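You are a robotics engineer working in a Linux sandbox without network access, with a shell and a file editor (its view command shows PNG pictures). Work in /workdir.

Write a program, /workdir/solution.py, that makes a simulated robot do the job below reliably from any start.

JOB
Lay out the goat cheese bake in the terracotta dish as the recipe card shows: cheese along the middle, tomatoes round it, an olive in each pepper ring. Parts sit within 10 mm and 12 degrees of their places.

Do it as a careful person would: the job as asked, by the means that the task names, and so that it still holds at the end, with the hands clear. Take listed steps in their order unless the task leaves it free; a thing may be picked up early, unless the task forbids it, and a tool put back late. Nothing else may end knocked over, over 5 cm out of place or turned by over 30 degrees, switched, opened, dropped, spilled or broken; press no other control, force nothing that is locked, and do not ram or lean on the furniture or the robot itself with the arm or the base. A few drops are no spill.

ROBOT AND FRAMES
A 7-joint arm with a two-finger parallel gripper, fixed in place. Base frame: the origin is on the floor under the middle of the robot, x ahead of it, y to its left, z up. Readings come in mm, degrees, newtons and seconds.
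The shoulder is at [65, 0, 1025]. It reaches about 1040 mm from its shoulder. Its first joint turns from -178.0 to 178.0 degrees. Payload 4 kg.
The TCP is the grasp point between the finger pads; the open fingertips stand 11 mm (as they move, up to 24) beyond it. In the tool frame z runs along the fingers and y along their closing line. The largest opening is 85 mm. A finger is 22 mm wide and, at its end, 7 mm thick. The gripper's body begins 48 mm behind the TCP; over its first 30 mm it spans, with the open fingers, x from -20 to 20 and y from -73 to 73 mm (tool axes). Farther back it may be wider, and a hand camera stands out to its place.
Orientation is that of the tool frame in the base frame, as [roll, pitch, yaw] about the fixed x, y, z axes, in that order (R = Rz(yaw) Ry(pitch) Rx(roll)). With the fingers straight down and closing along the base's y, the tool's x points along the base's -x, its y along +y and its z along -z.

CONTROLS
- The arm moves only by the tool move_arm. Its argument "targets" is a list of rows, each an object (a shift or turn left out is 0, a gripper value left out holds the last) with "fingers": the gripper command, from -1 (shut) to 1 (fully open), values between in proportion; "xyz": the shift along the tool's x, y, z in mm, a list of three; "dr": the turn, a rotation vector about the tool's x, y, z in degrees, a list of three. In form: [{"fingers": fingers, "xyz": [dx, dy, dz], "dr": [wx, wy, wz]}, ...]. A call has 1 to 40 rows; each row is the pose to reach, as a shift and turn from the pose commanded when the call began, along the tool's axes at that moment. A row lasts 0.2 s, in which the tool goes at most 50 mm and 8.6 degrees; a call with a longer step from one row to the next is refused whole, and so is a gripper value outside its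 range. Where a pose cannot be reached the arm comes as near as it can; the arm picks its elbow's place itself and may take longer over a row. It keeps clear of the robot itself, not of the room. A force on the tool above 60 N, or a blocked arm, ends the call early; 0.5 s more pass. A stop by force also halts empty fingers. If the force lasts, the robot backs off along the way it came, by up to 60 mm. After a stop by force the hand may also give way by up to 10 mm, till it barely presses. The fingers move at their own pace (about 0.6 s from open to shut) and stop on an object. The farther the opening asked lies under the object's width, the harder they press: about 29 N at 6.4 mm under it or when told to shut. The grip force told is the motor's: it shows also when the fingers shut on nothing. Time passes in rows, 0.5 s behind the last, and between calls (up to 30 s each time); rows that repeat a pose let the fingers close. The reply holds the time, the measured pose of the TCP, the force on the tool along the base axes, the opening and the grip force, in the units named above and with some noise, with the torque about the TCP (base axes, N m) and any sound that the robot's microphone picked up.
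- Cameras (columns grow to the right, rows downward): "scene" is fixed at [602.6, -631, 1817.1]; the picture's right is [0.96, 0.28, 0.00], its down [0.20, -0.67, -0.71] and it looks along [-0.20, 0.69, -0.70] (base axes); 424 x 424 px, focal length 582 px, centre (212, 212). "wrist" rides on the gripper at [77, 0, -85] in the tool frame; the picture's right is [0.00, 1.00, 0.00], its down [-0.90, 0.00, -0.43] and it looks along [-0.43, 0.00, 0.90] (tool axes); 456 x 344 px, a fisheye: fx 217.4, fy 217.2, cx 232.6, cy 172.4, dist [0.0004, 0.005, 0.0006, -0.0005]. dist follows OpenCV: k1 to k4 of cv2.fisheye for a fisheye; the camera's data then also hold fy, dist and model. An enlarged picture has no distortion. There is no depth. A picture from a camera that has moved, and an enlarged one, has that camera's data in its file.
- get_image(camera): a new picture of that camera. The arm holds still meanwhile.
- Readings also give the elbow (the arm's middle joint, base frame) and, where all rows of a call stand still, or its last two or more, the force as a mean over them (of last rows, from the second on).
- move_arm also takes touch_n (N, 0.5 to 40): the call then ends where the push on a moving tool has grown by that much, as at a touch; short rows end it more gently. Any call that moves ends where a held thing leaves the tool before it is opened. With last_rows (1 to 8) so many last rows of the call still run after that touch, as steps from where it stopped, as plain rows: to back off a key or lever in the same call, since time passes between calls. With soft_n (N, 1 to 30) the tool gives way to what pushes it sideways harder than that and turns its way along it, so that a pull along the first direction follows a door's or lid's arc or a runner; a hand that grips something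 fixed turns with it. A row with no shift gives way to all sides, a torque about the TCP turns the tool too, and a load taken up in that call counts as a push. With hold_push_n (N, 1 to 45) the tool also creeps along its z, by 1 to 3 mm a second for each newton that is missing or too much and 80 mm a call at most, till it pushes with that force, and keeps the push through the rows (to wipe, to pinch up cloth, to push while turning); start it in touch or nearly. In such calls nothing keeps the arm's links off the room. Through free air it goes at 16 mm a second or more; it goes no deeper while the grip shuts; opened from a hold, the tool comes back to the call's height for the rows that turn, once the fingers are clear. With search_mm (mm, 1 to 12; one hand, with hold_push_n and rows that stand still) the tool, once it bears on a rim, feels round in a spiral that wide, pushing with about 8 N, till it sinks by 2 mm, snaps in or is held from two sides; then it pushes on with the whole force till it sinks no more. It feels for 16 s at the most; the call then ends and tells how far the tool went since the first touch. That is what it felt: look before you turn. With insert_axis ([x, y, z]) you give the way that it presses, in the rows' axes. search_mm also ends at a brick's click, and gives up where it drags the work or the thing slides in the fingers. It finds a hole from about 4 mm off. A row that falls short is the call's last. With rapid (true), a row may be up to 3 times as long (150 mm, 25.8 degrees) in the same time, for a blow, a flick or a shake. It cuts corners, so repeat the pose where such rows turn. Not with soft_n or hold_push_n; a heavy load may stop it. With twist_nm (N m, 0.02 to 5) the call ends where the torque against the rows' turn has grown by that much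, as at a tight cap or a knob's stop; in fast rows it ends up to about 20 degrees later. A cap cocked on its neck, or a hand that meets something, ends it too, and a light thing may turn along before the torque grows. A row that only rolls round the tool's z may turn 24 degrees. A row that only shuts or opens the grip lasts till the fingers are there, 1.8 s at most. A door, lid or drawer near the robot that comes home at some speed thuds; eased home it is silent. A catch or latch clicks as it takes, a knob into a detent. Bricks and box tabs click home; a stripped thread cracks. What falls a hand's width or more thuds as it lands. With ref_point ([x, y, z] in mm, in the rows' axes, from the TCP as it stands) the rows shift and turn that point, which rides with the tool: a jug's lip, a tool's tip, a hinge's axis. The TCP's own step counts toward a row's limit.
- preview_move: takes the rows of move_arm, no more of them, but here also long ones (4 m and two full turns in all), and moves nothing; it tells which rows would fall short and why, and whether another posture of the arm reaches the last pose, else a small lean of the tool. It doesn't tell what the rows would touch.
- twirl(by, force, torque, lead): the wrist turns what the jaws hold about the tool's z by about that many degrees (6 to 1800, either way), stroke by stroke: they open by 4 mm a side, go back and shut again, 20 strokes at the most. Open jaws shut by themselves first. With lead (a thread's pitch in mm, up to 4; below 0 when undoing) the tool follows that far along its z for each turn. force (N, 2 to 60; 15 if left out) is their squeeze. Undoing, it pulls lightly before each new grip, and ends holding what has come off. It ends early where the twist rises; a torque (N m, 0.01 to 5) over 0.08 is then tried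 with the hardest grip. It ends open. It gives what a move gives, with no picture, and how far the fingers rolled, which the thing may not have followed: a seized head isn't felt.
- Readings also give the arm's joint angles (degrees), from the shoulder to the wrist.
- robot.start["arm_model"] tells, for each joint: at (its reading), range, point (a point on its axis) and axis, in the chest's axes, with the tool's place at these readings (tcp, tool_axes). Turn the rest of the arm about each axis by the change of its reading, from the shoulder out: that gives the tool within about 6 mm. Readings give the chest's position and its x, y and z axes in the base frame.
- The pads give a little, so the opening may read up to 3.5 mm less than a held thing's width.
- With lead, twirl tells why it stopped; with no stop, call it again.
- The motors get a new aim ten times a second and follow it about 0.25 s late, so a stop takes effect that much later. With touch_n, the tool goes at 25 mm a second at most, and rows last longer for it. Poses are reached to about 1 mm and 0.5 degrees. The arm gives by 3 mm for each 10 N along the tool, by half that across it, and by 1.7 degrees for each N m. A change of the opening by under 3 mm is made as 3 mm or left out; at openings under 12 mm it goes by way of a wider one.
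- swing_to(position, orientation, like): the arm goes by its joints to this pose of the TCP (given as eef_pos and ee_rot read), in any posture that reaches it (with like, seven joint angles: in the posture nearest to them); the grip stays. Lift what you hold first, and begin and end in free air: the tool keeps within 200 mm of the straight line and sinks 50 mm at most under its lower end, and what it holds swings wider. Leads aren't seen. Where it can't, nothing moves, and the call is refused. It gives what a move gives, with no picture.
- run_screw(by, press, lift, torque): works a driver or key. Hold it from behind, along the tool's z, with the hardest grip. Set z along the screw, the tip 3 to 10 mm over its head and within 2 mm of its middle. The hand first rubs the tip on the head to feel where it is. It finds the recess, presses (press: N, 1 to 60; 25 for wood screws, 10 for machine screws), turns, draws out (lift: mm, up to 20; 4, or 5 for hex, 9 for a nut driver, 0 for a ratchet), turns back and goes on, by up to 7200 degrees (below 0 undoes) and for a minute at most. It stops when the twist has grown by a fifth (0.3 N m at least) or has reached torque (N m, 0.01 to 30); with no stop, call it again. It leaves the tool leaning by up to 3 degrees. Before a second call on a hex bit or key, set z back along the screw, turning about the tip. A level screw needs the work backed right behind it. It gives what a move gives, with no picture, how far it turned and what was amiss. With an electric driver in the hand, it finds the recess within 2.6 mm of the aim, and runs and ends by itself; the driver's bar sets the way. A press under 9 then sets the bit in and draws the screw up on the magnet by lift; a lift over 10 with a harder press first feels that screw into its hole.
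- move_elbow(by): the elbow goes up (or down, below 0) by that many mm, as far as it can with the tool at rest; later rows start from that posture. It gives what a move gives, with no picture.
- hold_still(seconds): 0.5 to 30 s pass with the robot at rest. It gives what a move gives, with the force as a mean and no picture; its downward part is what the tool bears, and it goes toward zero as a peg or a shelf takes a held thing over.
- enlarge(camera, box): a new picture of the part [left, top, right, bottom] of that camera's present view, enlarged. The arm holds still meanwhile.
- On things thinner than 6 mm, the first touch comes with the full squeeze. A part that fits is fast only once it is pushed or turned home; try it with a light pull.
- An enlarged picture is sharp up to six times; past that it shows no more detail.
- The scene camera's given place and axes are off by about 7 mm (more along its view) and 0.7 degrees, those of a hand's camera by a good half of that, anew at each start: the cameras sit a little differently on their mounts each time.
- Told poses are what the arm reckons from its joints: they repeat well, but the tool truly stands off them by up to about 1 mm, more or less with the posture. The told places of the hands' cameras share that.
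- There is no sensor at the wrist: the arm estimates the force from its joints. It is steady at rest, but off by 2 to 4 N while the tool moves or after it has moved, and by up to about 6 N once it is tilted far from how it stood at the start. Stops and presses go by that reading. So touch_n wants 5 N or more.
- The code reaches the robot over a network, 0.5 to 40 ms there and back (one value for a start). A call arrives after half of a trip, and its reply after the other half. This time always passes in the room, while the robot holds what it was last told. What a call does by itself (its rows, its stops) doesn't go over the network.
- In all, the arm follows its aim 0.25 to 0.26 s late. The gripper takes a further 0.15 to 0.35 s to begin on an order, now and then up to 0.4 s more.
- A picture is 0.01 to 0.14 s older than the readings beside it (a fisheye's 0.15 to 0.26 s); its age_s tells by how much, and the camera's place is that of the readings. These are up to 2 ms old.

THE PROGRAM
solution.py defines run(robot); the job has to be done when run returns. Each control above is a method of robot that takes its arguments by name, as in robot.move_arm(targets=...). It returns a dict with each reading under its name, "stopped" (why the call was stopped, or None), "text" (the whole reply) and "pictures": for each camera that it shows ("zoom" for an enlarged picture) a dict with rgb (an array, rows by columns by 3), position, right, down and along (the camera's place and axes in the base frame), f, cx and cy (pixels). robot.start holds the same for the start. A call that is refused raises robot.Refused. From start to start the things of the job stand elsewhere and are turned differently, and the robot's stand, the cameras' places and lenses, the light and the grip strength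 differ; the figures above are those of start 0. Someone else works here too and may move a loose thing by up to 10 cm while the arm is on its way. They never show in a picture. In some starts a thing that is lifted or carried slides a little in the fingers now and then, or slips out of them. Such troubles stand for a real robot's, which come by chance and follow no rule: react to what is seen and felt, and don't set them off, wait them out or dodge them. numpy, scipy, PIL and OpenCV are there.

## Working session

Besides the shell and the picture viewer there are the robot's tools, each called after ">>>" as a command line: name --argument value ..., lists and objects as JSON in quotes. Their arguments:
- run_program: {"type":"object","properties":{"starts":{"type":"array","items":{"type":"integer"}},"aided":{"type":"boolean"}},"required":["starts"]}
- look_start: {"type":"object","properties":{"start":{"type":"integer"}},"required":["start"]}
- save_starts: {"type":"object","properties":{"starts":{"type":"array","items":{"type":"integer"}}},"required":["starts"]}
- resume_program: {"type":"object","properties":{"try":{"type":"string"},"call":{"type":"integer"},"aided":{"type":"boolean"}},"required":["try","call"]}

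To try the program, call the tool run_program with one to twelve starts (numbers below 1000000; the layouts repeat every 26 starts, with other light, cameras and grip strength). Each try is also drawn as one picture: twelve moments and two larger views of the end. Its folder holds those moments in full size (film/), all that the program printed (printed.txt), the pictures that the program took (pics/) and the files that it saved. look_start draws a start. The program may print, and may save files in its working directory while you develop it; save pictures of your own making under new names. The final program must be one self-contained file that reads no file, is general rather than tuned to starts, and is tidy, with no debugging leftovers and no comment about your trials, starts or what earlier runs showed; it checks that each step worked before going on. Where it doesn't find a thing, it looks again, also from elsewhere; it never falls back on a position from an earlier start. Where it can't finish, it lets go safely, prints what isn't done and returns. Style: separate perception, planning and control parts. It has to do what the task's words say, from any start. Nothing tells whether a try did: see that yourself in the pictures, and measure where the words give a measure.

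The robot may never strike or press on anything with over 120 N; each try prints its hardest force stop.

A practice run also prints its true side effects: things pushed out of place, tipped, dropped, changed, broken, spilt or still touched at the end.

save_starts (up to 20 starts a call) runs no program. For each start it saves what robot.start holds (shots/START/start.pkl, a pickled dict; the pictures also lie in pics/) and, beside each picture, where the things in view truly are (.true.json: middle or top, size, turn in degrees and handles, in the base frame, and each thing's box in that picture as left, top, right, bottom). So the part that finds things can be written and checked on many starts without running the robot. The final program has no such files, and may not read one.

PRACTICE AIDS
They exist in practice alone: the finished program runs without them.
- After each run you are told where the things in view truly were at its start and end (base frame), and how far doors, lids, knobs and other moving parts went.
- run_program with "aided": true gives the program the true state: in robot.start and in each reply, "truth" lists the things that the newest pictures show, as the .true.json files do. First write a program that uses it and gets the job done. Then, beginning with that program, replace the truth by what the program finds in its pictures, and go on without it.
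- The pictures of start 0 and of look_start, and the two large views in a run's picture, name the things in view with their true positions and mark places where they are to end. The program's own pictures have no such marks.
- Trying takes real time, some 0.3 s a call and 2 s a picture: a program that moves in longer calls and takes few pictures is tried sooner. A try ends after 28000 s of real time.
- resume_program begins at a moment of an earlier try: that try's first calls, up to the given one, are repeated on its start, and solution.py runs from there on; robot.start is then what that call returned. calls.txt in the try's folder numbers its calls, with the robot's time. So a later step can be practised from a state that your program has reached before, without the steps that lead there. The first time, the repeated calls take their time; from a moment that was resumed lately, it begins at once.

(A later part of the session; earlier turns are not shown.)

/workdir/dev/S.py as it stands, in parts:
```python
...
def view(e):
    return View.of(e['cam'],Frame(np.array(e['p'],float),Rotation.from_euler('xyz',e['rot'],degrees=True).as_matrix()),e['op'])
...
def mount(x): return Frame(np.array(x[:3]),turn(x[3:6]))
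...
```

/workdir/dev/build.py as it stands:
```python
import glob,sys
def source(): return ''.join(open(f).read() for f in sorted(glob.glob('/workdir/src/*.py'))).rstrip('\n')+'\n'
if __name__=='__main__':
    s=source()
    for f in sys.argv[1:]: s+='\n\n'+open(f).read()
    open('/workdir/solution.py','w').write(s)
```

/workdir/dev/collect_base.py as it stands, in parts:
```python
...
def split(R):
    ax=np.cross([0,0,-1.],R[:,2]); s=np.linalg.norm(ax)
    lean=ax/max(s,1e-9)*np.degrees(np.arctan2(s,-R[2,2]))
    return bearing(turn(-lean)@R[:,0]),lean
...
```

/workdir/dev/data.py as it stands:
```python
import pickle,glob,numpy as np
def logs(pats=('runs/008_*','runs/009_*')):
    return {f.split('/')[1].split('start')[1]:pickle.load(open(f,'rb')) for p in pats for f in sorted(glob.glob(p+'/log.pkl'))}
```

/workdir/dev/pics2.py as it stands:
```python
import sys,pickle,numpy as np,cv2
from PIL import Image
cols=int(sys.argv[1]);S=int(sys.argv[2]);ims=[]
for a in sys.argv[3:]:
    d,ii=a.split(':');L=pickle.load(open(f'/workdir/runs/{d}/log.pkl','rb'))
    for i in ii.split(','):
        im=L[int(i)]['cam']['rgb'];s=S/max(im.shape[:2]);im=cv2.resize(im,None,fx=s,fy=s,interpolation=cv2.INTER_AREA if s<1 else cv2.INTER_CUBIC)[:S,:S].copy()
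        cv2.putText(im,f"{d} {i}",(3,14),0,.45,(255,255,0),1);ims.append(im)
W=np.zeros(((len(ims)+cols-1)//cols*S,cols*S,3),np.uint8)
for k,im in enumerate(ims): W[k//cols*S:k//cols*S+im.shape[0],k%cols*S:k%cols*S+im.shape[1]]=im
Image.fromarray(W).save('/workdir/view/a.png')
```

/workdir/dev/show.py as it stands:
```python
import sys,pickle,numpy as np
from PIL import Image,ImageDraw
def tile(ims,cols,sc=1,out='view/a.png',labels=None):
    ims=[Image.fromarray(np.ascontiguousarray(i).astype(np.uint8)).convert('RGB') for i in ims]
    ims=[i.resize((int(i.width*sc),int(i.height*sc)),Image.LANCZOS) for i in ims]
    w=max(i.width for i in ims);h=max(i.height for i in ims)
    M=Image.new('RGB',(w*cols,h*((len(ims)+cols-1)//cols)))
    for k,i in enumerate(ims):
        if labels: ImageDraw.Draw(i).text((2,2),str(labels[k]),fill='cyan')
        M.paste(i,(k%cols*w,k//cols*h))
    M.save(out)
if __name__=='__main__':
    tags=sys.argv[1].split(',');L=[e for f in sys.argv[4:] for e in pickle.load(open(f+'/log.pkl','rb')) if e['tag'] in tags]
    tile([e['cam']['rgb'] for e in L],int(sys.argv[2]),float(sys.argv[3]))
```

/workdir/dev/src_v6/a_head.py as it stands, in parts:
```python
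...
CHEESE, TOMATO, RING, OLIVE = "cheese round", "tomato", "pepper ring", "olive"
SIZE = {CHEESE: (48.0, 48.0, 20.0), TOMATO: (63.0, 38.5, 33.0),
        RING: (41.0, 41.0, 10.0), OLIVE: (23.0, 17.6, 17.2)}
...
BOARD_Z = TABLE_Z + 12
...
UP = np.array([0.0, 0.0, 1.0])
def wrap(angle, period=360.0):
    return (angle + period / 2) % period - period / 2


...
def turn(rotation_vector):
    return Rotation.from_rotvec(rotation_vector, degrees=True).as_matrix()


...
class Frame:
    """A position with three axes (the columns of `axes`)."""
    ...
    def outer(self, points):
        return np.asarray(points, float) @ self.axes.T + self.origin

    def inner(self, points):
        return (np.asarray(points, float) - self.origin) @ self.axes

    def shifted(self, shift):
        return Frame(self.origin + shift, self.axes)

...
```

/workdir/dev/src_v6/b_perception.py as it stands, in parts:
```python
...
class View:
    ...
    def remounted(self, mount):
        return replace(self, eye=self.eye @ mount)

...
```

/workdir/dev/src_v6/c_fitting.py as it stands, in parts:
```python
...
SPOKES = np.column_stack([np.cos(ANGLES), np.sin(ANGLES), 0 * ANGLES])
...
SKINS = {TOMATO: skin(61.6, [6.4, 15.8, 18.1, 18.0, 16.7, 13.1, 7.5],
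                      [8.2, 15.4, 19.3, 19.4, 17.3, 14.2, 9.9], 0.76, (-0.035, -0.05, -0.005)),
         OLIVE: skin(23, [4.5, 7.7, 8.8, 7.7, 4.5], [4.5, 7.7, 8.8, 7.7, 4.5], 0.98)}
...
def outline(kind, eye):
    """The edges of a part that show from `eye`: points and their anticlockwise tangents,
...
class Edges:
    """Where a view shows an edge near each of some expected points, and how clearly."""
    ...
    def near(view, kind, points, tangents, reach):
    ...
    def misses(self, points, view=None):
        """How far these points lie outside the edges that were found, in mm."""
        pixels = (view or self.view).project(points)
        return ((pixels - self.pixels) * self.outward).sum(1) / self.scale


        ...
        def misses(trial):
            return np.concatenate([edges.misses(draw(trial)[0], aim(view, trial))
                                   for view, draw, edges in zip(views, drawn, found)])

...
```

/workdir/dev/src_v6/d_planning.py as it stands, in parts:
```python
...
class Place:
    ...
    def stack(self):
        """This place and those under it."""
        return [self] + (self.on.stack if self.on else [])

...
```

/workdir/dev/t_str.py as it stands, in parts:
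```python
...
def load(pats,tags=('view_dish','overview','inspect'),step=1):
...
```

```bash
cd /workdir; grep -n -B9 'TROUBLE\|cpu' runs/060_start3/trace.txt | head -5; awk '/move_arm [34] /{c++; if(c==3){print prev2; print prev; print}} !/move_arm [34] /{c=0} {prev2=prev; prev=$0}' runs/060_start3/trace.txt | sed -E 's/F \[[^]]*\]//' | cut -c1-130 | head -30; python3 - <<'E'
import pickle
for r in ('052_start0','052_start17','060_start3','060_start11'):
    L=pickle.load(open(f'/workdir/runs/{r}/log.pkl','rb'));print(r,len(L),[i for i,e in enumerate(L) if e['tag']=='survey'])
E
grep -E '^(tomato|olive) at' runs/060_start3/printed.txt
```

```text
1104-1609.2   #945 move_arm 12 T [549.6, 93.6, 782.7] F [-0.7, 0.7, 1.6] op 21.6/18.8 g 7.5 j7 41,55,43,-104  HELD [-0.4 -0.7 22.5] yaw 92 tilt 45
1105-1610.9   #946 move_arm 3  [549.7, 93.6, 782.7] F [-1.0, 0.9, 1.4] op 25.9/26.1 g 0.1 j7 41,55,43,-104  
1106-1611.9   #947 hold_still 0  [549.7, 93.6, 782.7] F [-0.9, 0.8, 1.4] op 25.9/26.1 g 0.0 j7 41,55,43,-104  
1107-1613.4   #948 move_arm 5  [553.5, 103.4, 821.2] F [-0.4, -0.7, 0.3] op 25.9/26.1 g 0.1 j7 42,52,45,-105  
1108-1614.8   #949 move_arm 4  [552.7, 103.9, 860.4] F [-0.8, -0.7, -0.2] op 25.9/26.1 g 0.0 j7 43,49,47,-106  
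052_start0 29 [14]
052_start17 59 [18, 25, 26, 34, 35, 40, 41, 46, 47, 52, 53, 57, 58]
060_start3 134 [14, 24, 25, 31, 32, 40, 41, 50, 51, 59, 60, 65, 66, 73, 74, 83, 89, 90, 96, 97, 103, 104, 108, 109, 114, 115, 119, 120, 125, 126, 132, 133]
060_start11 75 [14, 23, 24, 31, 32, 39, 40, 47, 48, 55, 56, 63, 64]
tomato at [545.  78. 768.] yaw 9.0 tilt 0 pic 15
tomato at [550.  55. 768.] yaw 6.0 tilt 0 pic 26
tomato at [548.  75. 767.] yaw 10.0 tilt 155 pic 33
tomato at [549.  71. 767.] yaw 12.0 tilt 158 pic 42
tomato at [544.  83. 770.] yaw 7.0 tilt 64 pic 52
tomato at [543.  85. 768.] yaw 15.0 tilt 0 pic 61
tomato at [549.  62. 768.] yaw 13.0 tilt 0 pic 67
tomato at [543.0, 82.0, 767.0] yaw 16.0 tilt 155
olive at [543.  78. 760.] yaw -171.0 tilt 0 pic 84
olive at [545.  81. 761.] yaw -171.0 tilt 54 pic 91
olive at [544.  83. 760.] yaw 179.0 tilt 108 pic 98
olive at [542.  84. 759.] yaw 175.0 tilt 150 pic 105
olive at [544.  83. 760.] yaw -177.0 tilt 167 pic 110
olive at [545.  83. 760.] yaw 177.0 tilt 125 pic 116
olive at [546.  82. 760.] yaw 168.0 tilt 82 pic 121
olive at [548.  88. 760.] yaw 161.0 tilt 0 pic 127
olive at [548.0, 89.0, 761.0] yaw 162.0 tilt 53
```

```bash
cd /workdir; python3 - <<'E'
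import re
L=open('runs/060_start3/trace.txt').read().split('\n')
n=0;start=0
for i,l in enumerate(L):
    if ' view ' in l:
        seg=L[start:i];start=i
        if not any(' pic ' in s for s in seg) and len(seg)>4:
            n+=1
            if n in (1,4,9): print('\n'.join(re.sub(r'F \[[^]]*\]| op .* j7','',s)[:110] for s in seg[:12]))
print(n)
i=[k for k,l in enumerate(L) if 'pic 83' in l][0];print('\n'.join(re.sub(r'F \[[^]]*\]| op .* j7','',s)[:110] for s in L[i-44:i-14]))
E
```

```text
 135.0 view 62 240
 136.2   #72 move_arm 3  [487.4, 85.7, 859.9]  29,25,0,30  
 140.8   #73 move_arm 20  [490.6, 67.7, 848.4]  -7,25,-21,-61  
 145.3   #74 move_arm 20  [495.6, 46.4, 836.1]  -13,29,-2,-153  
 148.6   #75 move_arm 14  [494.5, 40.1, 830.1]  29,55,72,-175  
 149.6   #76 move_elbow 0  [494.8, 39.1, 830.2]  26,50,66,-175  
 150.3   #77 move_arm 6  [493.0, 39.4, 830.3]  26,51,67,-175  
 151.3   #78 move_elbow 0  [492.9, 39.3, 830.2]  24,49,64,-175  
 152.0   #79 move_arm 6  [492.7, 39.1, 830.1]  26,52,68,-175  
 153.0   #80 move_elbow 0  [492.5, 39.2, 829.9]  24,50,64,-175  
 153.8   #81 move_arm 6  [492.7, 39.1, 829.1]  26,52,68,-175  
 154.8   #82 move_elbow 0  [492.4, 38.7, 829.4]  23,48,62,-175  
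 619.2 view 35 205
 620.4   #353 move_arm 3  [477.7, 163.3, 859.9]  47,36,34,-173  
 623.9   #354 move_arm 20  [461.5, 136.9, 850.1]  61,91,122,-175  
 624.6   #355 move_arm 3  [461.5, 135.6, 850.2]  61,91,121,-175  
 625.4   #356 move_elbow 0  [461.5, 135.7, 850.2]  61,91,121,-175  
 626.1   #357 move_arm 11  [460.8, 134.0, 850.0]  60,91,121,-175  
 627.0   #358 move_elbow 0  [460.9, 134.1, 850.0]  60,91,121,-175  
 627.7   #359 move_arm 11  [460.6, 133.3, 849.7]  60,91,121,-175  
 628.5   #360 move_elbow 0  [460.7, 133.5, 849.9]  60,91,121,-175  
 629.2   #361 move_arm 11  [459.7, 132.3, 850.1]  60,91,121,-175  
 630.0   #362 move_elbow 0  [459.8, 132.5, 850.3]  60,91,121,-175  
 630.8   #363 move_arm 10  [458.6, 131.2, 850.4]  60,91,121,-175  
1111.8 view 35 274
1113.1   #650 move_arm 4  [538.4, 58.0, 859.8]  39,33,39,-34  
1117.7   #651 move_arm 20  [533.6, 69.8, 833.4]  45,46,59,-113  
1121.7   #652 move_arm 22  [529.1, 79.3, 813.0]  47,86,105,-175  
1122.5   #653 move_elbow 0  [529.1, 79.5, 813.3]  48,85,104,-175  
1123.3   #654 move_arm 7  [528.1, 80.1, 812.6]  47,85,105,-175  
1124.1   #655 move_elbow 0  [528.1, 80.1, 812.5]  48,85,104,-175  
1124.8   #656 move_arm 7  [527.1, 80.3, 812.6]  48,86,105,-175  
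1125.7   #657 move_elbow 0  [527.0, 81.2, 812.5]  48,85,104,-175  
1126.5   #658 move_arm 7  [527.0, 81.1, 812.5]  48,85,105,-175  
1127.3   #659 move_elbow 0  [526.2, 81.1, 811.9]  48,85,104,-175  
1128.0   #660 move_arm 7  [526.2, 80.9, 811.9]  48,86,105,-175  
15
 825.4   #474 move_arm 4  [130.7, 553.1, 832.9]  117,83,104,-175  HELD [-2.2 -1.7 16.9] yaw 1 tilt 150
 826.3   #475 move_elbow 0  [130.7, 553.1, 832.8]  117,83,104,-175  HELD [-2.2 -1.7 16.8] yaw 1 tilt 150
 827.0   #476 move_arm 4  [128.4, 553.8, 832.8]  117,83,104,-175  HELD [-2.4 -1.  16.8] yaw 2 tilt 150
 827.9   #477 move_elbow 0  [128.4, 553.8, 832.8]  117,83,104,-175  HELD [-2.4 -1.  16.8] yaw 2 tilt 150
 828.6   #478 move_arm 4  [126.4, 554.8, 832.4]  117,83,104,-175  HELD [-1.8 -1.7 16.4] yaw 2 tilt 150
 829.4   #479 move_elbow 0  [126.4, 554.8, 832.5]  117,83,104,-175  HELD [-1.8 -1.7 16.5] yaw 2 tilt 150
 833.4   #480 move_arm 20 T [126.8, 554.6, 775.2]  118,86,98,-174 stopped in row 17: the force on the tool cha
 834.9   #481 move_arm 3  [126.3, 554.3, 775.4]  118,86,98,-175  
 835.9   #482 hold_still 0  [126.3, 554.3, 775.4]  118,86,98,-175  
 837.5   #483 move_arm 5  [126.7, 554.5, 815.1]  118,83,100,-175  
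 840.0   #484 move_arm 5  [126.7, 552.2, 903.1]  114,82,116,-175  
 844.6   #485 move_arm 20  [350.6, 66.8, 850.7]  68,60,101,-104  
 847.7   #486 move_elbow 0  [350.7, 66.8, 850.8]  40,19,33,-159  
 848.9   #487 move_arm 3  [356.2, 67.0, 850.1]  39,20,33,-158  
 848.9   #488 pic 79 inspect
 848.9 find_parts olive (431,85)0.91
 848.9   #489 pic 80 inspect
 850.5   #490 move_arm 5  [373.0, -4.0, 850.5]  31,22,41,-138  
 850.5   #491 pic 81 inspect
 850.5 measure_part olive [431.1  84.6 760.6] yaw 136 tilt 0 sc 0.88 | err [ 0.1 -1.4  0.6] dyaw 0 truetilt 0
 850.5 find_parts cheese round (439,82)0.50 (301,164)0.43
 850.5 find_parts tomato 
 850.5 find_parts pepper ring 
 850.5 find_parts olive (431,84)0.91
 850.5 plan_transfer w 17.6 open 33.6 cost 0.0/0.3 pick tilt 0 tw -57 put tilt 0 tw 0 room 26.5 22.3 nb 0
 853.8   #492 move_arm 12  [430.9, 84.7, 837.2]  61,54,83,-175  
 854.6   #493 move_elbow 0  [430.9, 84.7, 837.3]  61,54,83,-175  
 855.7   #494 move_arm 3  [430.9, 84.7, 837.3]  61,55,83,-174  
 855.7   #495 pic 82 pick
 855.7 recheck_part olive [430.9  84.  760.5] yaw 136 tilt 0 sc 0.89 | err [-0.1 -2.   0.5] dyaw 0 truetilt 0
```

```bash
cd /workdir; python3 dev/pics2.py 8 170 060_start3:15,16,17,18,19,20,21,22,84,85,86,87,88,91,92,93,94,95,98,99,100,101,102,105,106,107,110,111,112,113,121,122 060_start11:25,26,27,28,29,30,57,58; cat dev/t_tom.py dev/t_tom2.py; sed -n 1,75p src/b_perception.py
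```

```text
from S import *
from t_ring import cases
from PIL import Image
import os
if not os.path.exists('/tmp/tomall.pkl'): pickle.dump(cases(['runs/030_*'],TOMATO),open('/tmp/tomall.pkl','wb'))
C=pickle.load(open('/tmp/tomall.pkl','rb'))
def views(c): return [view(e).remounted(mount(e['mount'])) for e in c['E']]
def draw(c,frame,R=3.8):
    out=[]
    for v in views(c):
        t=c['t'];f=Frame.level(*t['centre'],t['yaw'])
        x,y=np.meshgrid(np.arange(-42,42,1/R),np.arange(30,-30,-1/R));P=f.outer(np.stack([x,y,0*x],-1))
        im=(sample(v.picture['rgb'],v.project(P))*1.3).clip(0,255).astype(np.uint8);pts,_=outline(TOMATO,frame.inner(v.eye.origin));pts=f.inner(frame.outer(pts))
        e=f.inner(v.eye.origin);pts=e+(pts-e)*(e[2]/(e[2]-pts[:,2:]))
        for p in pts: cv2.circle(im,(int((p[0]+42)*R),int((30-p[1])*R)),1,(0,255,255),-1)
        cv2.putText(im,'%s s%.2f dy%.0f'%(c['run'][9:],c['sc'],wrap(frame.yaw-t['yaw'])),(2,12),0,.45,(255,255,0),1);out.append(im)
    return np.hstack(out)
if __name__=='__main__':
    B=sorted(C,key=lambda c:-abs(wrap(Frame(*c['r']).yaw-c['t']['yaw'],180)))
    B=[c for c in B if c['tag']=='inspect'][:4]+[c for c in B if c['tag']!='inspect'][:4]
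    W=[draw(c,Frame(*c['r'])) for c in B]
    Image.fromarray(np.vstack([np.hstack(W[i:i+2]) for i in range(0,8,2)])).save('view/a.png')
from t_tom import *
import ast
def ev(tag):
    for grp,sel in (('tray',lambda c:c['tag']=='inspect'),('dish',lambda c:c['tag']!='inspect')):
        R=[]
        for c,V in D:
            if not sel(c): continue
            g=Part(TOMATO,Frame.level(*c['g'][0][:2],c['t']['centre'][2]+.4,0));p=measure_part(V,g,[c['t']['centre'][2]-16.1],[0])
            R.append([wrap(p.frame.yaw-c['t']['yaw']),spacing(p.centre,c['t']['centre']),p.score])
        R=np.array(R);y=wrap(R[:,0],180)
        print(tag,grp,len(R),'flip',(abs(R[:,0])>90).sum(),'yaw mean %.1f sd %.1f max %.1f'%(y.mean(),y.std(),abs(y).max()),'xy',np.percentile(R[:,1],[50,95,100]).round(1),'sc',np.percentile(R[:,2],[0,5,50]).round(2),flush=True)
D=[(c,views(c)) for c in C]
if __name__=='__main__':
    for a in sys.argv[1:]:
        w,f=ast.literal_eval(a);sol.INSIDE[TOMATO]=w;sol.FAINT_EDGE[TOMATO]=f;ev(a)
# ======================================================================================
# Perception: pictures
# ======================================================================================

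@dataclass(frozen=True, eq=False)
class View:
    """A picture with the camera's frame and, for the wrist camera, the hand in front of it.

    Its tones are logarithmic, so that shade and exposure hardly change the first two:
    redness (R over G), yellowness (G over B) and lightness (G).
    """
    picture: dict
    tones: np.ndarray
    eye: Frame
    tool: Frame = None
    opening: float = 0.0

    @staticmethod
    def of(picture, tool=None, opening=0.0):
        red, green, blue = cv2.split(np.log(picture["rgb"].astype(np.float32) + 8))
        axes = np.column_stack([picture["right"], picture["down"], picture["along"]])
        return View(picture, cv2.merge([red - green, green - blue, green]),
                    Frame(np.array(picture["position"], float), axes), tool, opening)

    def remounted(self, mount):
        return replace(self, eye=self.eye @ mount)

    def project(self, points):
        lens, local = self.picture, self.eye.inner(points)
        aside = np.linalg.norm(local[..., :2], axis=-1, keepdims=True) + 1e-9
        angle = np.arctan2(aside, local[..., 2:])
        if lens.get("model") == "fisheye":
            radius = angle * np.polyval([*lens["dist"][::-1], 1], angle ** 2)
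        else:
            radius = np.tan(np.minimum(angle, 1.5))
        focal = [lens["f"], lens.get("fy", lens["f"])]
        return local[..., :2] / aside * radius * focal + [lens["cx"], lens["cy"]]

    def pixels_per_mm(self, point):
        return self.picture["f"] / np.linalg.norm(point - self.eye.origin)

    def shows(self, points):
        """Whether these points are in the picture and not behind the hand."""
        pixels = self.project(points)
        shown = np.all((pixels > 3) & (pixels < np.array(self.tones.shape[1::-1]) - 4), -1)
        if self.tool is None:
            return shown
        shown &= unit(self.eye.inner(points))[..., 2] > 0.55
        eye = self.tool.inner(self.eye.origin)
        ray = self.tool.inner(points) - eye
        for face in (12, 0, -12):
            share = (face - eye[0]) / np.minimum(ray[..., 0], -1e-6)
            aside = np.abs(eye[1] + share * ray[..., 1]) - self.opening / 2
            behind = fingertip(self.opening) - eye[2] - share * ray[..., 2]
            on_finger = (behind > -3) & (aside > -2) & (aside < finger_thickness(behind + 6) + 6)
            shown &= ~((share < 1) & (on_finger | (behind > 48)))
        return shown


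def sample(image, pixels):
    """The image's values at these pixels, given as an array of any shape by 2."""
    flat = pixels.reshape(-1, 2).astype(np.float32)
    rows = np.resize(flat, (len(flat) // 1024 + 1, 1024, 2))
    values = cv2.remap(image, rows, None, cv2.INTER_LINEAR, borderMode=cv2.BORDER_REPLICATE)
    values = values.reshape(-1, *image.shape[2:])[:len(flat)]
    return values.reshape(pixels.shape[:-1] + image.shape[2:])


def ramp(values, low, high):
    return np.clip((values - low) / (high - low), 0, 1).astype(np.float32)


def slopes(image, blur):
    """The image's gradient as complex numbers."""
    smooth = cv2.GaussianBlur(image, (0, 0), blur)
```

View /workdir/view/a.png

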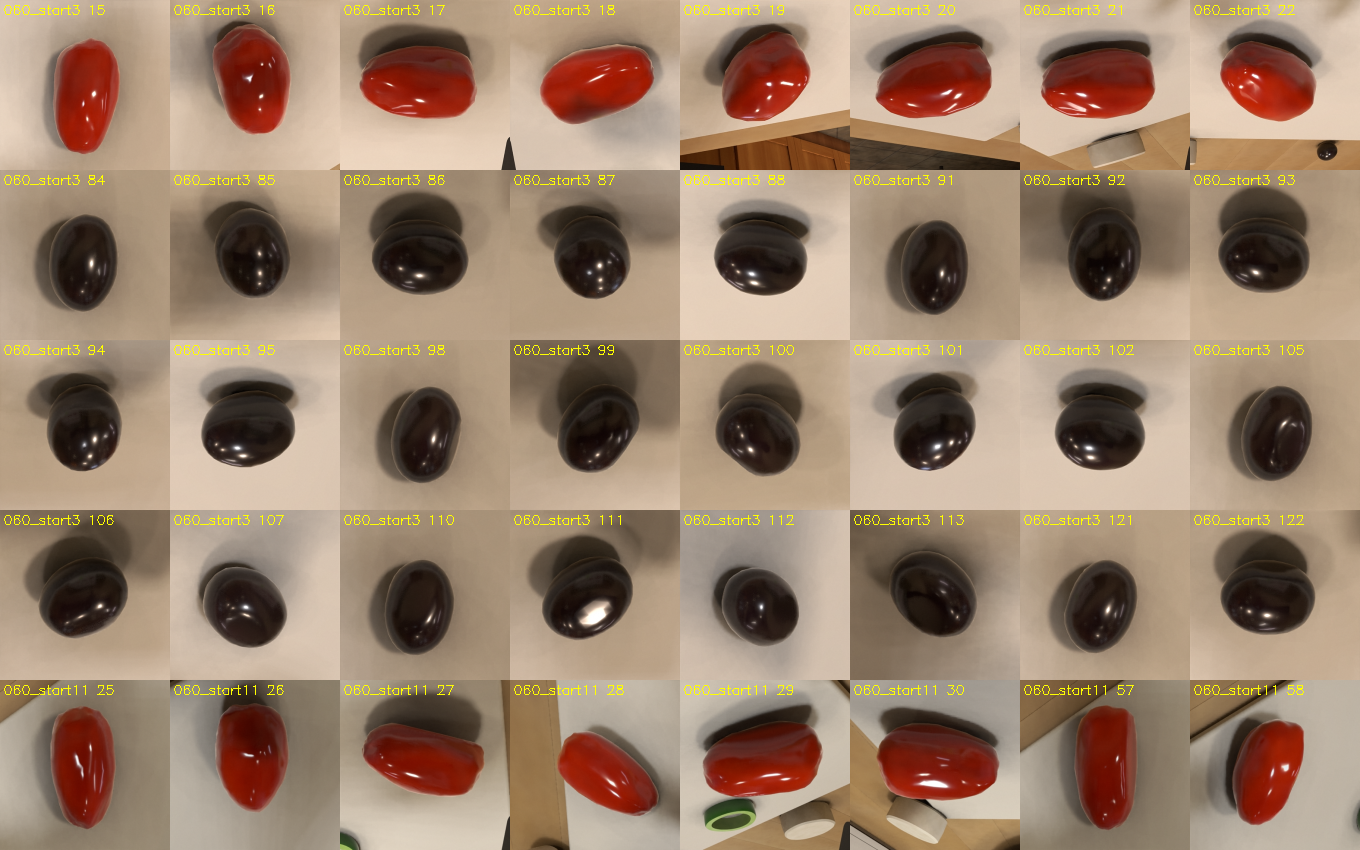

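```bash
cd /workdir; cat dev/S.py; cat > dev/shape3.py <<'E'
from S import *
from scipy.signal import resample
import re
def groups(kind):
    out=[];name={TOMATO:'tomato',OLIVE:'olive'}[kind]
    for r in ('052_start0','052_start17','060_start3','060_start11'):
        L=pickle.load(open(f'/workdir/runs/{r}/log.pkl','rb'))
        for l in open(f'/workdir/runs/{r}/printed.txt'):
            m=re.match(name+r' at \[ *([\d.]+) +([\d.]+) +([\d.]+) *\] yaw (\S+) tilt (\d+) pic (\d+)',l)
            if not m: continue
            x,y,z,yaw,tilt,i=map(float,m.groups());i=int(i);E=[]
            while i<len(L) and L[i]['tag']=='inspect' and L[i]['box'] is not None: E.append(L[i]);i+=1
            if len(E)>2: out.append(dict(run=r,c=np.array([x,y,z]),yaw=yaw,tilt=tilt,E=E))
    return out
def mk(length,radii,flat):
    radii=np.pad(radii,((1,1),(0,0)));steps=np.linspace(0,np.pi,61)
    radii=resample(CubicSpline(np.linspace(0,np.pi,len(radii)),radii)(steps),48,axis=1)
    return np.column_stack([np.repeat(length/2*np.cos(steps),48),(radii*SPOKES[:,0]).ravel(),np.maximum(radii*SPOKES[:,1],-flat).ravel()])
def vw(e): return view(e).remounted(mount(e['mount']))
def rolled(c,yaw,roll): return Frame(np.array(c,float),turn(UP*yaw)@turn([roll,0,0]))
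if __name__=='__main__':
    kind={'t':TOMATO,'o':OLIVE}[sys.argv[1]];N,M=int(sys.argv[2]),int(sys.argv[3]);G=groups(kind)
    for g in G: g['V']=[vw(e) for e in g['E']];g['f']=rolled(g['c']+UP*.3,g['yaw'],0);g['off']=np.zeros((len(g['V']),2))
    print([(g['tilt'],len(g['V'])) for g in G])
    Lx,W,H=SIZE[kind];base=np.sin(np.linspace(0,np.pi,N+2)[1:-1])[:,None]*np.ones(M)
    x=np.r_[Lx,H/2,(base*(W/2*.97)).ravel()];x0=x.copy()
    def sk(x): return mk(x[0],x[2:].reshape(N,M),x[1])
    def step(GG,reach,fs,free=True):
        global x
        S0=sol.SKINS[kind]=sk(x);D=np.stack([(sk(x+d)-S0)/.05 for d in np.eye(len(x))*.05],-1)
        nv=sum(len(g['V']) for g in GG);n=len(x)+6*len(GG)+2*nv;A=[];b=[];w=[];iv=len(x)+6*len(GG);P=np.zeros(n);pr=np.zeros(n)
        P[:len(x)]=1/(W/12)**2 if free else 1e8;pr[:len(x)]=(x-x0) if free else 0
        for k,g in enumerate(GG):
            f=g['f'];ip=len(x)+6*k;up=g['tilt']==0
            P[ip:ip+6]=1/np.array([1,1,1,.02,.02,.7] if up else [1,1,1,3,4,1.5])**2
            pr[ip:ip+3]=f.origin-g['c']-UP*.3*up;pr[ip+5]=wrap(f.yaw-g['yaw']);g['res']=[]
            if up: P[ip+2]=1/.3**2;pr[ip+2]=f.origin[2]-(BOARD_Z+H/2)
            for j,v in enumerate(g['V']):
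                sh=v.eye.axes[:,:2]@g['off'][j];fv=f.shifted(sh)
                q,t=outline(kind,fv.inner(v.eye.origin));idx=((S0[None]-q[:,None])**2).sum(-1).argmin(1);p=fv.outer(q)
                e=Edges.near(v,kind,p,t@f.axes.T,reach);m=e.misses(p);gr=np.column_stack([(e.misses(p+d*.01)-m)/.01 for d in np.eye(3)])
                a=np.zeros((len(q),n));a[:,:len(x)]=np.einsum('ij,ijk->ik',gr@f.axes,D[idx]);a[:,ip:ip+3]=gr;a[:,ip+3:ip+6]=np.cross(p-f.origin,gr)*np.pi/180
                a[:,iv:iv+2]=gr@v.eye.axes[:,:2];P[iv:iv+2]=1/.7**2;pr[iv:iv+2]=g['off'][j];iv+=2
                A.append(a);b.append(m);w.append(e.weights/(1+(m/fs)**2)**2/.5**2);g['res']+=list(abs(m[e.weights>.3]))
        A=np.concatenate(A);b=np.concatenate(b);w=np.concatenate(w)
        d=-np.linalg.solve(A.T*w@A+np.diag(P),A.T*w@b+P*pr);x=x+d[:len(x)];iv=len(x)+6*len(GG)
        for k,g in enumerate(GG):
            e=d[len(x)+6*k:][:6];g['f']=Frame(g['f'].origin+e[:3],turn(e[3:])@g['f'].axes);g['off']+=d[iv:iv+g['off'].size].reshape(-1,2);iv+=g['off'].size
        return np.percentile(np.concatenate([g['res'] for g in GG]),[50,75,90])
    s=W/38.5;U=[g for g in G if g['tilt']==0]
    for reach in (4,4,3,3,2,2,1.5,1.5): r=step(U,max(1.2,reach*s),reach*s/2)
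    print('upright',r.round(2))
    for g in G:
        if g['tilt']:
            best=None
            for sg in (1,-1):
                g['f']=rolled(g['c'],g['yaw'],sg*g['tilt']);g['off']*=0
                for reach in (3,2,1.5,1.5): r=step([g],max(1.2,reach*s),reach*s/2,False)
                if best is None or r[1]<best[0]: best=r[1],g['f'],g['off'].copy(),sg
                print(sg*g['tilt'],r[1].round(2),end='; ')
            _,g['f'],g['off'],g['sg']=best
    for reach in (2,2,1.5,1.5,1.2,1,1,1): r=step(G,max(1,reach*s),reach*s/3)
    print('\nall',r.round(2),x[:2].round(2));print(x[2:].reshape(N,M).round(1).tolist());S0=sk(x);print(S0.min(0).round(1),S0.max(0).round(1))
    print([(g['tilt'],round(np.degrees(np.arctan2(g['f'].axes[2,1],g['f'].axes[2,2]))),round(np.degrees(np.arcsin(g['f'].axes[2,0]))),np.median(g['res']).round(2)) for g in G])
    pickle.dump((x,N,M,[(g['f'].origin,g['f'].axes) for g in G]),open('/tmp/shape_%s.pkl'%sys.argv[1],'wb'))
E
(python3 dev/shape3.py t 7 8 > /tmp/a.txt 2>&1 & python3 dev/shape3.py o 5 6 > /tmp/b.txt 2>&1; wait; cat /tmp/a.txt /tmp/b.txt | sed 's/np.float64//g')
```

```text
import sys;sys.path.insert(0,'/workdir/dev')
import build,types,pickle,time
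if open('/workdir/dev/sol.py').read()!=build.source(): open('/workdir/dev/sol.py','w').write(build.source())
from sol import *
import sol
from data import logs
from show import tile
KIND={'goat cheese round':CHEESE,'plum tomato':TOMATO,'pepper ring':RING,'black olive':OLIVE}
def view(e):
    return View.of(e['cam'],Frame(np.array(e['p'],float),Rotation.from_euler('xyz',e['rot'],degrees=True).as_matrix()),e['op'])
def cardof(L):
    c=L[0]['card'];return Frame.level(c[0],c[1],743,np.degrees(c[2]))
def mount(x): return Frame(np.array(x[:3]),turn(x[3:6]))
np.set_printoptions(linewidth=200,suppress=True)
[(0.0, 10), (0.0, 9), (0.0, 5), (155.0, 7), (158.0, 8), (64.0, 7), (0.0, 4), (0.0, 6), (0.0, 8), (64.0, 6), (158.0, 6), (155.0, 6), (155.0, 6), (110.0, 6), (45.0, 6)]
upright [0.26 0.51 0.86]
155.0 1.0; -155.0 0.78; 158.0 0.64; -158.0 0.78; 64.0 0.68; -64.0 0.95; 64.0 0.49; -64.0 0.84; 158.0 0.65; -158.0 0.91; 155.0 0.82; -155.0 0.57; 155.0 0.92; -155.0 0.7; 110.0 1.08; -110.0 0.66; 45.0 1.04; -45.0 0.71; 
all [0.22 0.47 0.74] [61.34 15.96]
[[2.5, 4.1, 5.3, 7.9, 9.8, 8.4, 8.7, 9.7], [13.7, 13.4, 11.3, 14.3, 12.9, 11.9, 11.0, 16.6], [17.9, 15.6, 14.6, 16.5, 18.6, 20.2, 17.7, 19.5], [17.0, 15.6, 15.4, 17.2, 19.0, 19.6, 17.7, 19.8], [16.4, 14.9, 13.2, 16.0, 17.0, 18.2, 17.6, 17.4], [13.0, 11.8, 10.0, 12.6, 13.8, 14.4, 15.4, 13.8], [7.5, 6.9, 5.3, 7.1, 9.5, 9.6, 9.1, 8.3]]
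[-30.7 -19.8 -16. ] [30.7 18.3 15.5]
[(0.0, 0, 0, (0.21)), (0.0, 0, 0, (0.19)), (0.0, 0, 0, (0.23)), (155.0, -154, 0, (0.2)), (158.0, 161, -4, (0.24)), (64.0, 66, 7, (0.19)), (0.0, 0, 0, (0.19)), (0.0, 0, 0, (0.21)), (0.0, 0, 0, (0.18)), (64.0, 65, 6, (0.2)), (158.0, 160, -4, (0.25)), (155.0, -153, 1, (0.21)), (155.0, -152, 2, (0.3)), (110.0, -109, 3, (0.23)), (45.0, -44, 10, (0.3))]
[(0.0, 6), (82.0, 7), (141.0, 4), (150.0, 4), (70.0, 4), (0.0, 3), (0.0, 5), (54.0, 5), (108.0, 5), (150.0, 3), (167.0, 4), (125.0, 3), (82.0, 4), (0.0, 5)]
upright [0.06 0.11 0.23]
82.0 0.51; -82.0 0.2; 141.0 0.24; -141.0 0.21; 150.0 0.52; -150.0 0.47; 70.0 0.54; -70.0 0.58; 54.0 0.16; -54.0 0.78; 108.0 0.44; -108.0 0.7; 150.0 0.37; -150.0 0.77; 167.0 0.18; -167.0 0.29; 125.0 0.19; -125.0 0.45; 82.0 0.23; -82.0 0.36; 
all [0.07 0.14 0.32] [22.84  8.51]
[[4.3, 3.8, 3.8, 4.1, 5.1, 4.8], [7.5, 6.9, 7.1, 7.7, 8.4, 8.3], [8.6, 8.1, 8.0, 8.9, 9.4, 9.4], [7.6, 7.0, 7.2, 8.0, 8.3, 8.3], [4.8, 4.0, 4.1, 4.4, 5.3, 5.2]]
[-11.4  -8.9  -8.5] [11.4  8.7  7.9]
[(0.0, 0, 0, (0.06)), (82.0, -81, 13, (0.08)), (141.0, -141, -12, (0.07)), (150.0, -149, -2, (0.15)), (70.0, 69, -10, (0.13)), (0.0, 0, 0, (0.06)), (0.0, 0, 0, (0.05)), (54.0, 51, 14, (0.05)), (108.0, 109, 6, (0.06)), (150.0, 149, -5, (0.07)), (167.0, 168, 12, (0.07)), (125.0, 120, 11, (0.06)), (82.0, 76, 11, (0.1)), (0.0, 0, 0, (0.06))]
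```

```bash
cd /workdir; sed -n 1,30p dev/t_ring.py | cut -c1-260; (python3 dev/shape3.py t 9 10 > /tmp/a.txt 2>&1 & python3 dev/shape3.py o 5 8 > /tmp/b.txt 2>&1; wait; grep -A3 '^all' /tmp/a.txt /tmp/b.txt | cut -c1-700)
```

```text
from S import *
import glob
from PIL import Image
def cases(pats,kind0):
    C=[]
    for pat in pats:
      for d in sorted(glob.glob(pat)):
        try: L=pickle.load(open(d+'/log.pkl','rb'));F=pickle.load(open(d+'/fits.pkl','rb'))['fits']
        except Exception: continue
        for name,idx,kind,g0,ga,r0,ra,sc in F:
            if kind==kind0 and name=='measure_part' and sc>.35 and None not in idx:
                T=[t for t in L[idx[-1]]['truth'] or [] if KIND.get(t['name'])==kind]
                if not T: continue
                t=min(T,key=lambda t:np.linalg.norm(r0-t['centre']))
                if spacing(r0,t['centre'])>12: continue
                C.append(dict(run=d[5:],tag=L[idx[0]]['tag'],E=[L[i] for i in idx],g=(g0,ga),r=(r0,ra),t=t,sc=sc))
    return C
if __name__=='__main__':
    for kind in SIZE:
        C=cases(['runs/013_*','runs/025_*'],kind);pickle.dump(C,open('/tmp/cases_%s.pkl'%kind[:3],'wb'))
        for tag in sorted({c['tag'] for c in C}):
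            e=np.array([c['r'][0]-c['t']['centre'] for c in C if c['tag']==tag]);print(kind,tag,len(e),'z',np.percentile(e[:,2],[0,10,50,90,100]).round(1),'xy',np.percentile(np.hypot(*e.T[:2]),[50,90,100]).round(1))
/tmp/a.txt:all [0.21 0.46 0.74] [61.23 16.31]
/tmp/a.txt-[[-2.3, 1.3, 2.8, 1.3, 7.1, 7.7, 7.8, 4.6, 9.9, 3.6], [10.4, 10.8, 10.0, 10.5, 12.4, 12.2, 11.0, 10.0, 11.4, 14.2], [16.7, 15.6, 13.0, 12.6, 15.7, 13.1, 17.0, 16.7, 15.4, 18.7], [18.4, 16.5, 15.3, 15.5, 17.1, 18.3, 19.1, 21.2, 18.8, 20.2], [16.4, 16.4, 14.8, 16.1, 16.9, 18.6, 18.8, 19.9, 18.2, 20.1], [16.9, 16.1, 14.2, 14.7, 16.3, 16.9, 17.2, 18.2, 17.4, 18.4], [15.2, 14.5, 11.6, 12.6, 14.3, 14.7, 15.6, 16.4, 16.2, 15.7], [10.8, 11.2, 8.0, 9.2, 10.6, 11.9, 10.2, 12.3, 13.6, 11.9], [7.0, 6.9, 3.8, 5.0, 6.3, 8.1, 8.9, 7.8, 7.2, 7.2]]
/tmp/a.txt-[-30.6 -19.1 -16.3] [30.6 19.  15.7]
/tmp/a.txt-[(0.0, 0, 0, np.float64(0.22)), (0.0, 0, 0, np.float64(0.18)), (0.0, 0, 0, np.float64(0.17)), (155.0, -155, -1, np.float64(0.21)), (158.0, 158, -5, np.float64(0.24)), (64.0, 64, 7, np.float64(0.19)), (0.0, 0, 0, np.float64(0.16)), (0.0, 0, 0, np.float64(0.18)), (0.0, 0, 0, np.float64(0.18)), (64.0, 64, 7, np.float64(0.22)), (158.0, 156, -4, np.float64(0.26)), (155.0, -154, 0, np.float64(0.22)), (155.0, -154, 2, np.float64(0.29)), (110.0, -110, 2, np.float64(0.22)), (45.0, -48, 10, np.float64(0.21))]
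--
/tmp/b.txt:all [0.07 0.14 0.3 ] [22.85  8.48]
/tmp/b.txt-[[4.3, 4.0, 3.7, 3.9, 4.1, 4.9, 5.0, 4.7], [7.5, 7.0, 7.1, 7.3, 7.7, 8.2, 8.3, 8.1], [8.6, 8.3, 8.0, 8.2, 8.9, 9.3, 9.4, 9.2], [7.6, 7.2, 7.0, 7.4, 7.9, 8.2, 8.3, 8.2], [4.7, 4.2, 4.0, 4.2, 4.4, 5.1, 5.3, 5.0]]
/tmp/b.txt-[-11.4  -8.9  -8.5] [11.4  8.7  8. ]
/tmp/b.txt-[(0.0, 0, 0, np.float64(0.06)), (82.0, -81, 13, np.float64(0.08)), (141.0, 140, -12, np.float64(0.1)), (150.0, -153, -2, np.float64(0.18)), (70.0, 68, -11, np.float64(0.11)), (0.0, 0, 0, np.float64(0.07)), (0.0, 0, 0, np.float64(0.05)), (54.0, 49, 14, np.float64(0.05)), (108.0, 109, 6, np.float64(0.06)), (150.0, 148, -6, np.float64(0.07)), (167.0, 168, 12, np.float64(0.06)), (125.0, 122, 11, np.float64(0.06)), (82.0, 76, 10, np.float64(0.11)), (0.0, 0, 0, np.float64(0.06))]
```

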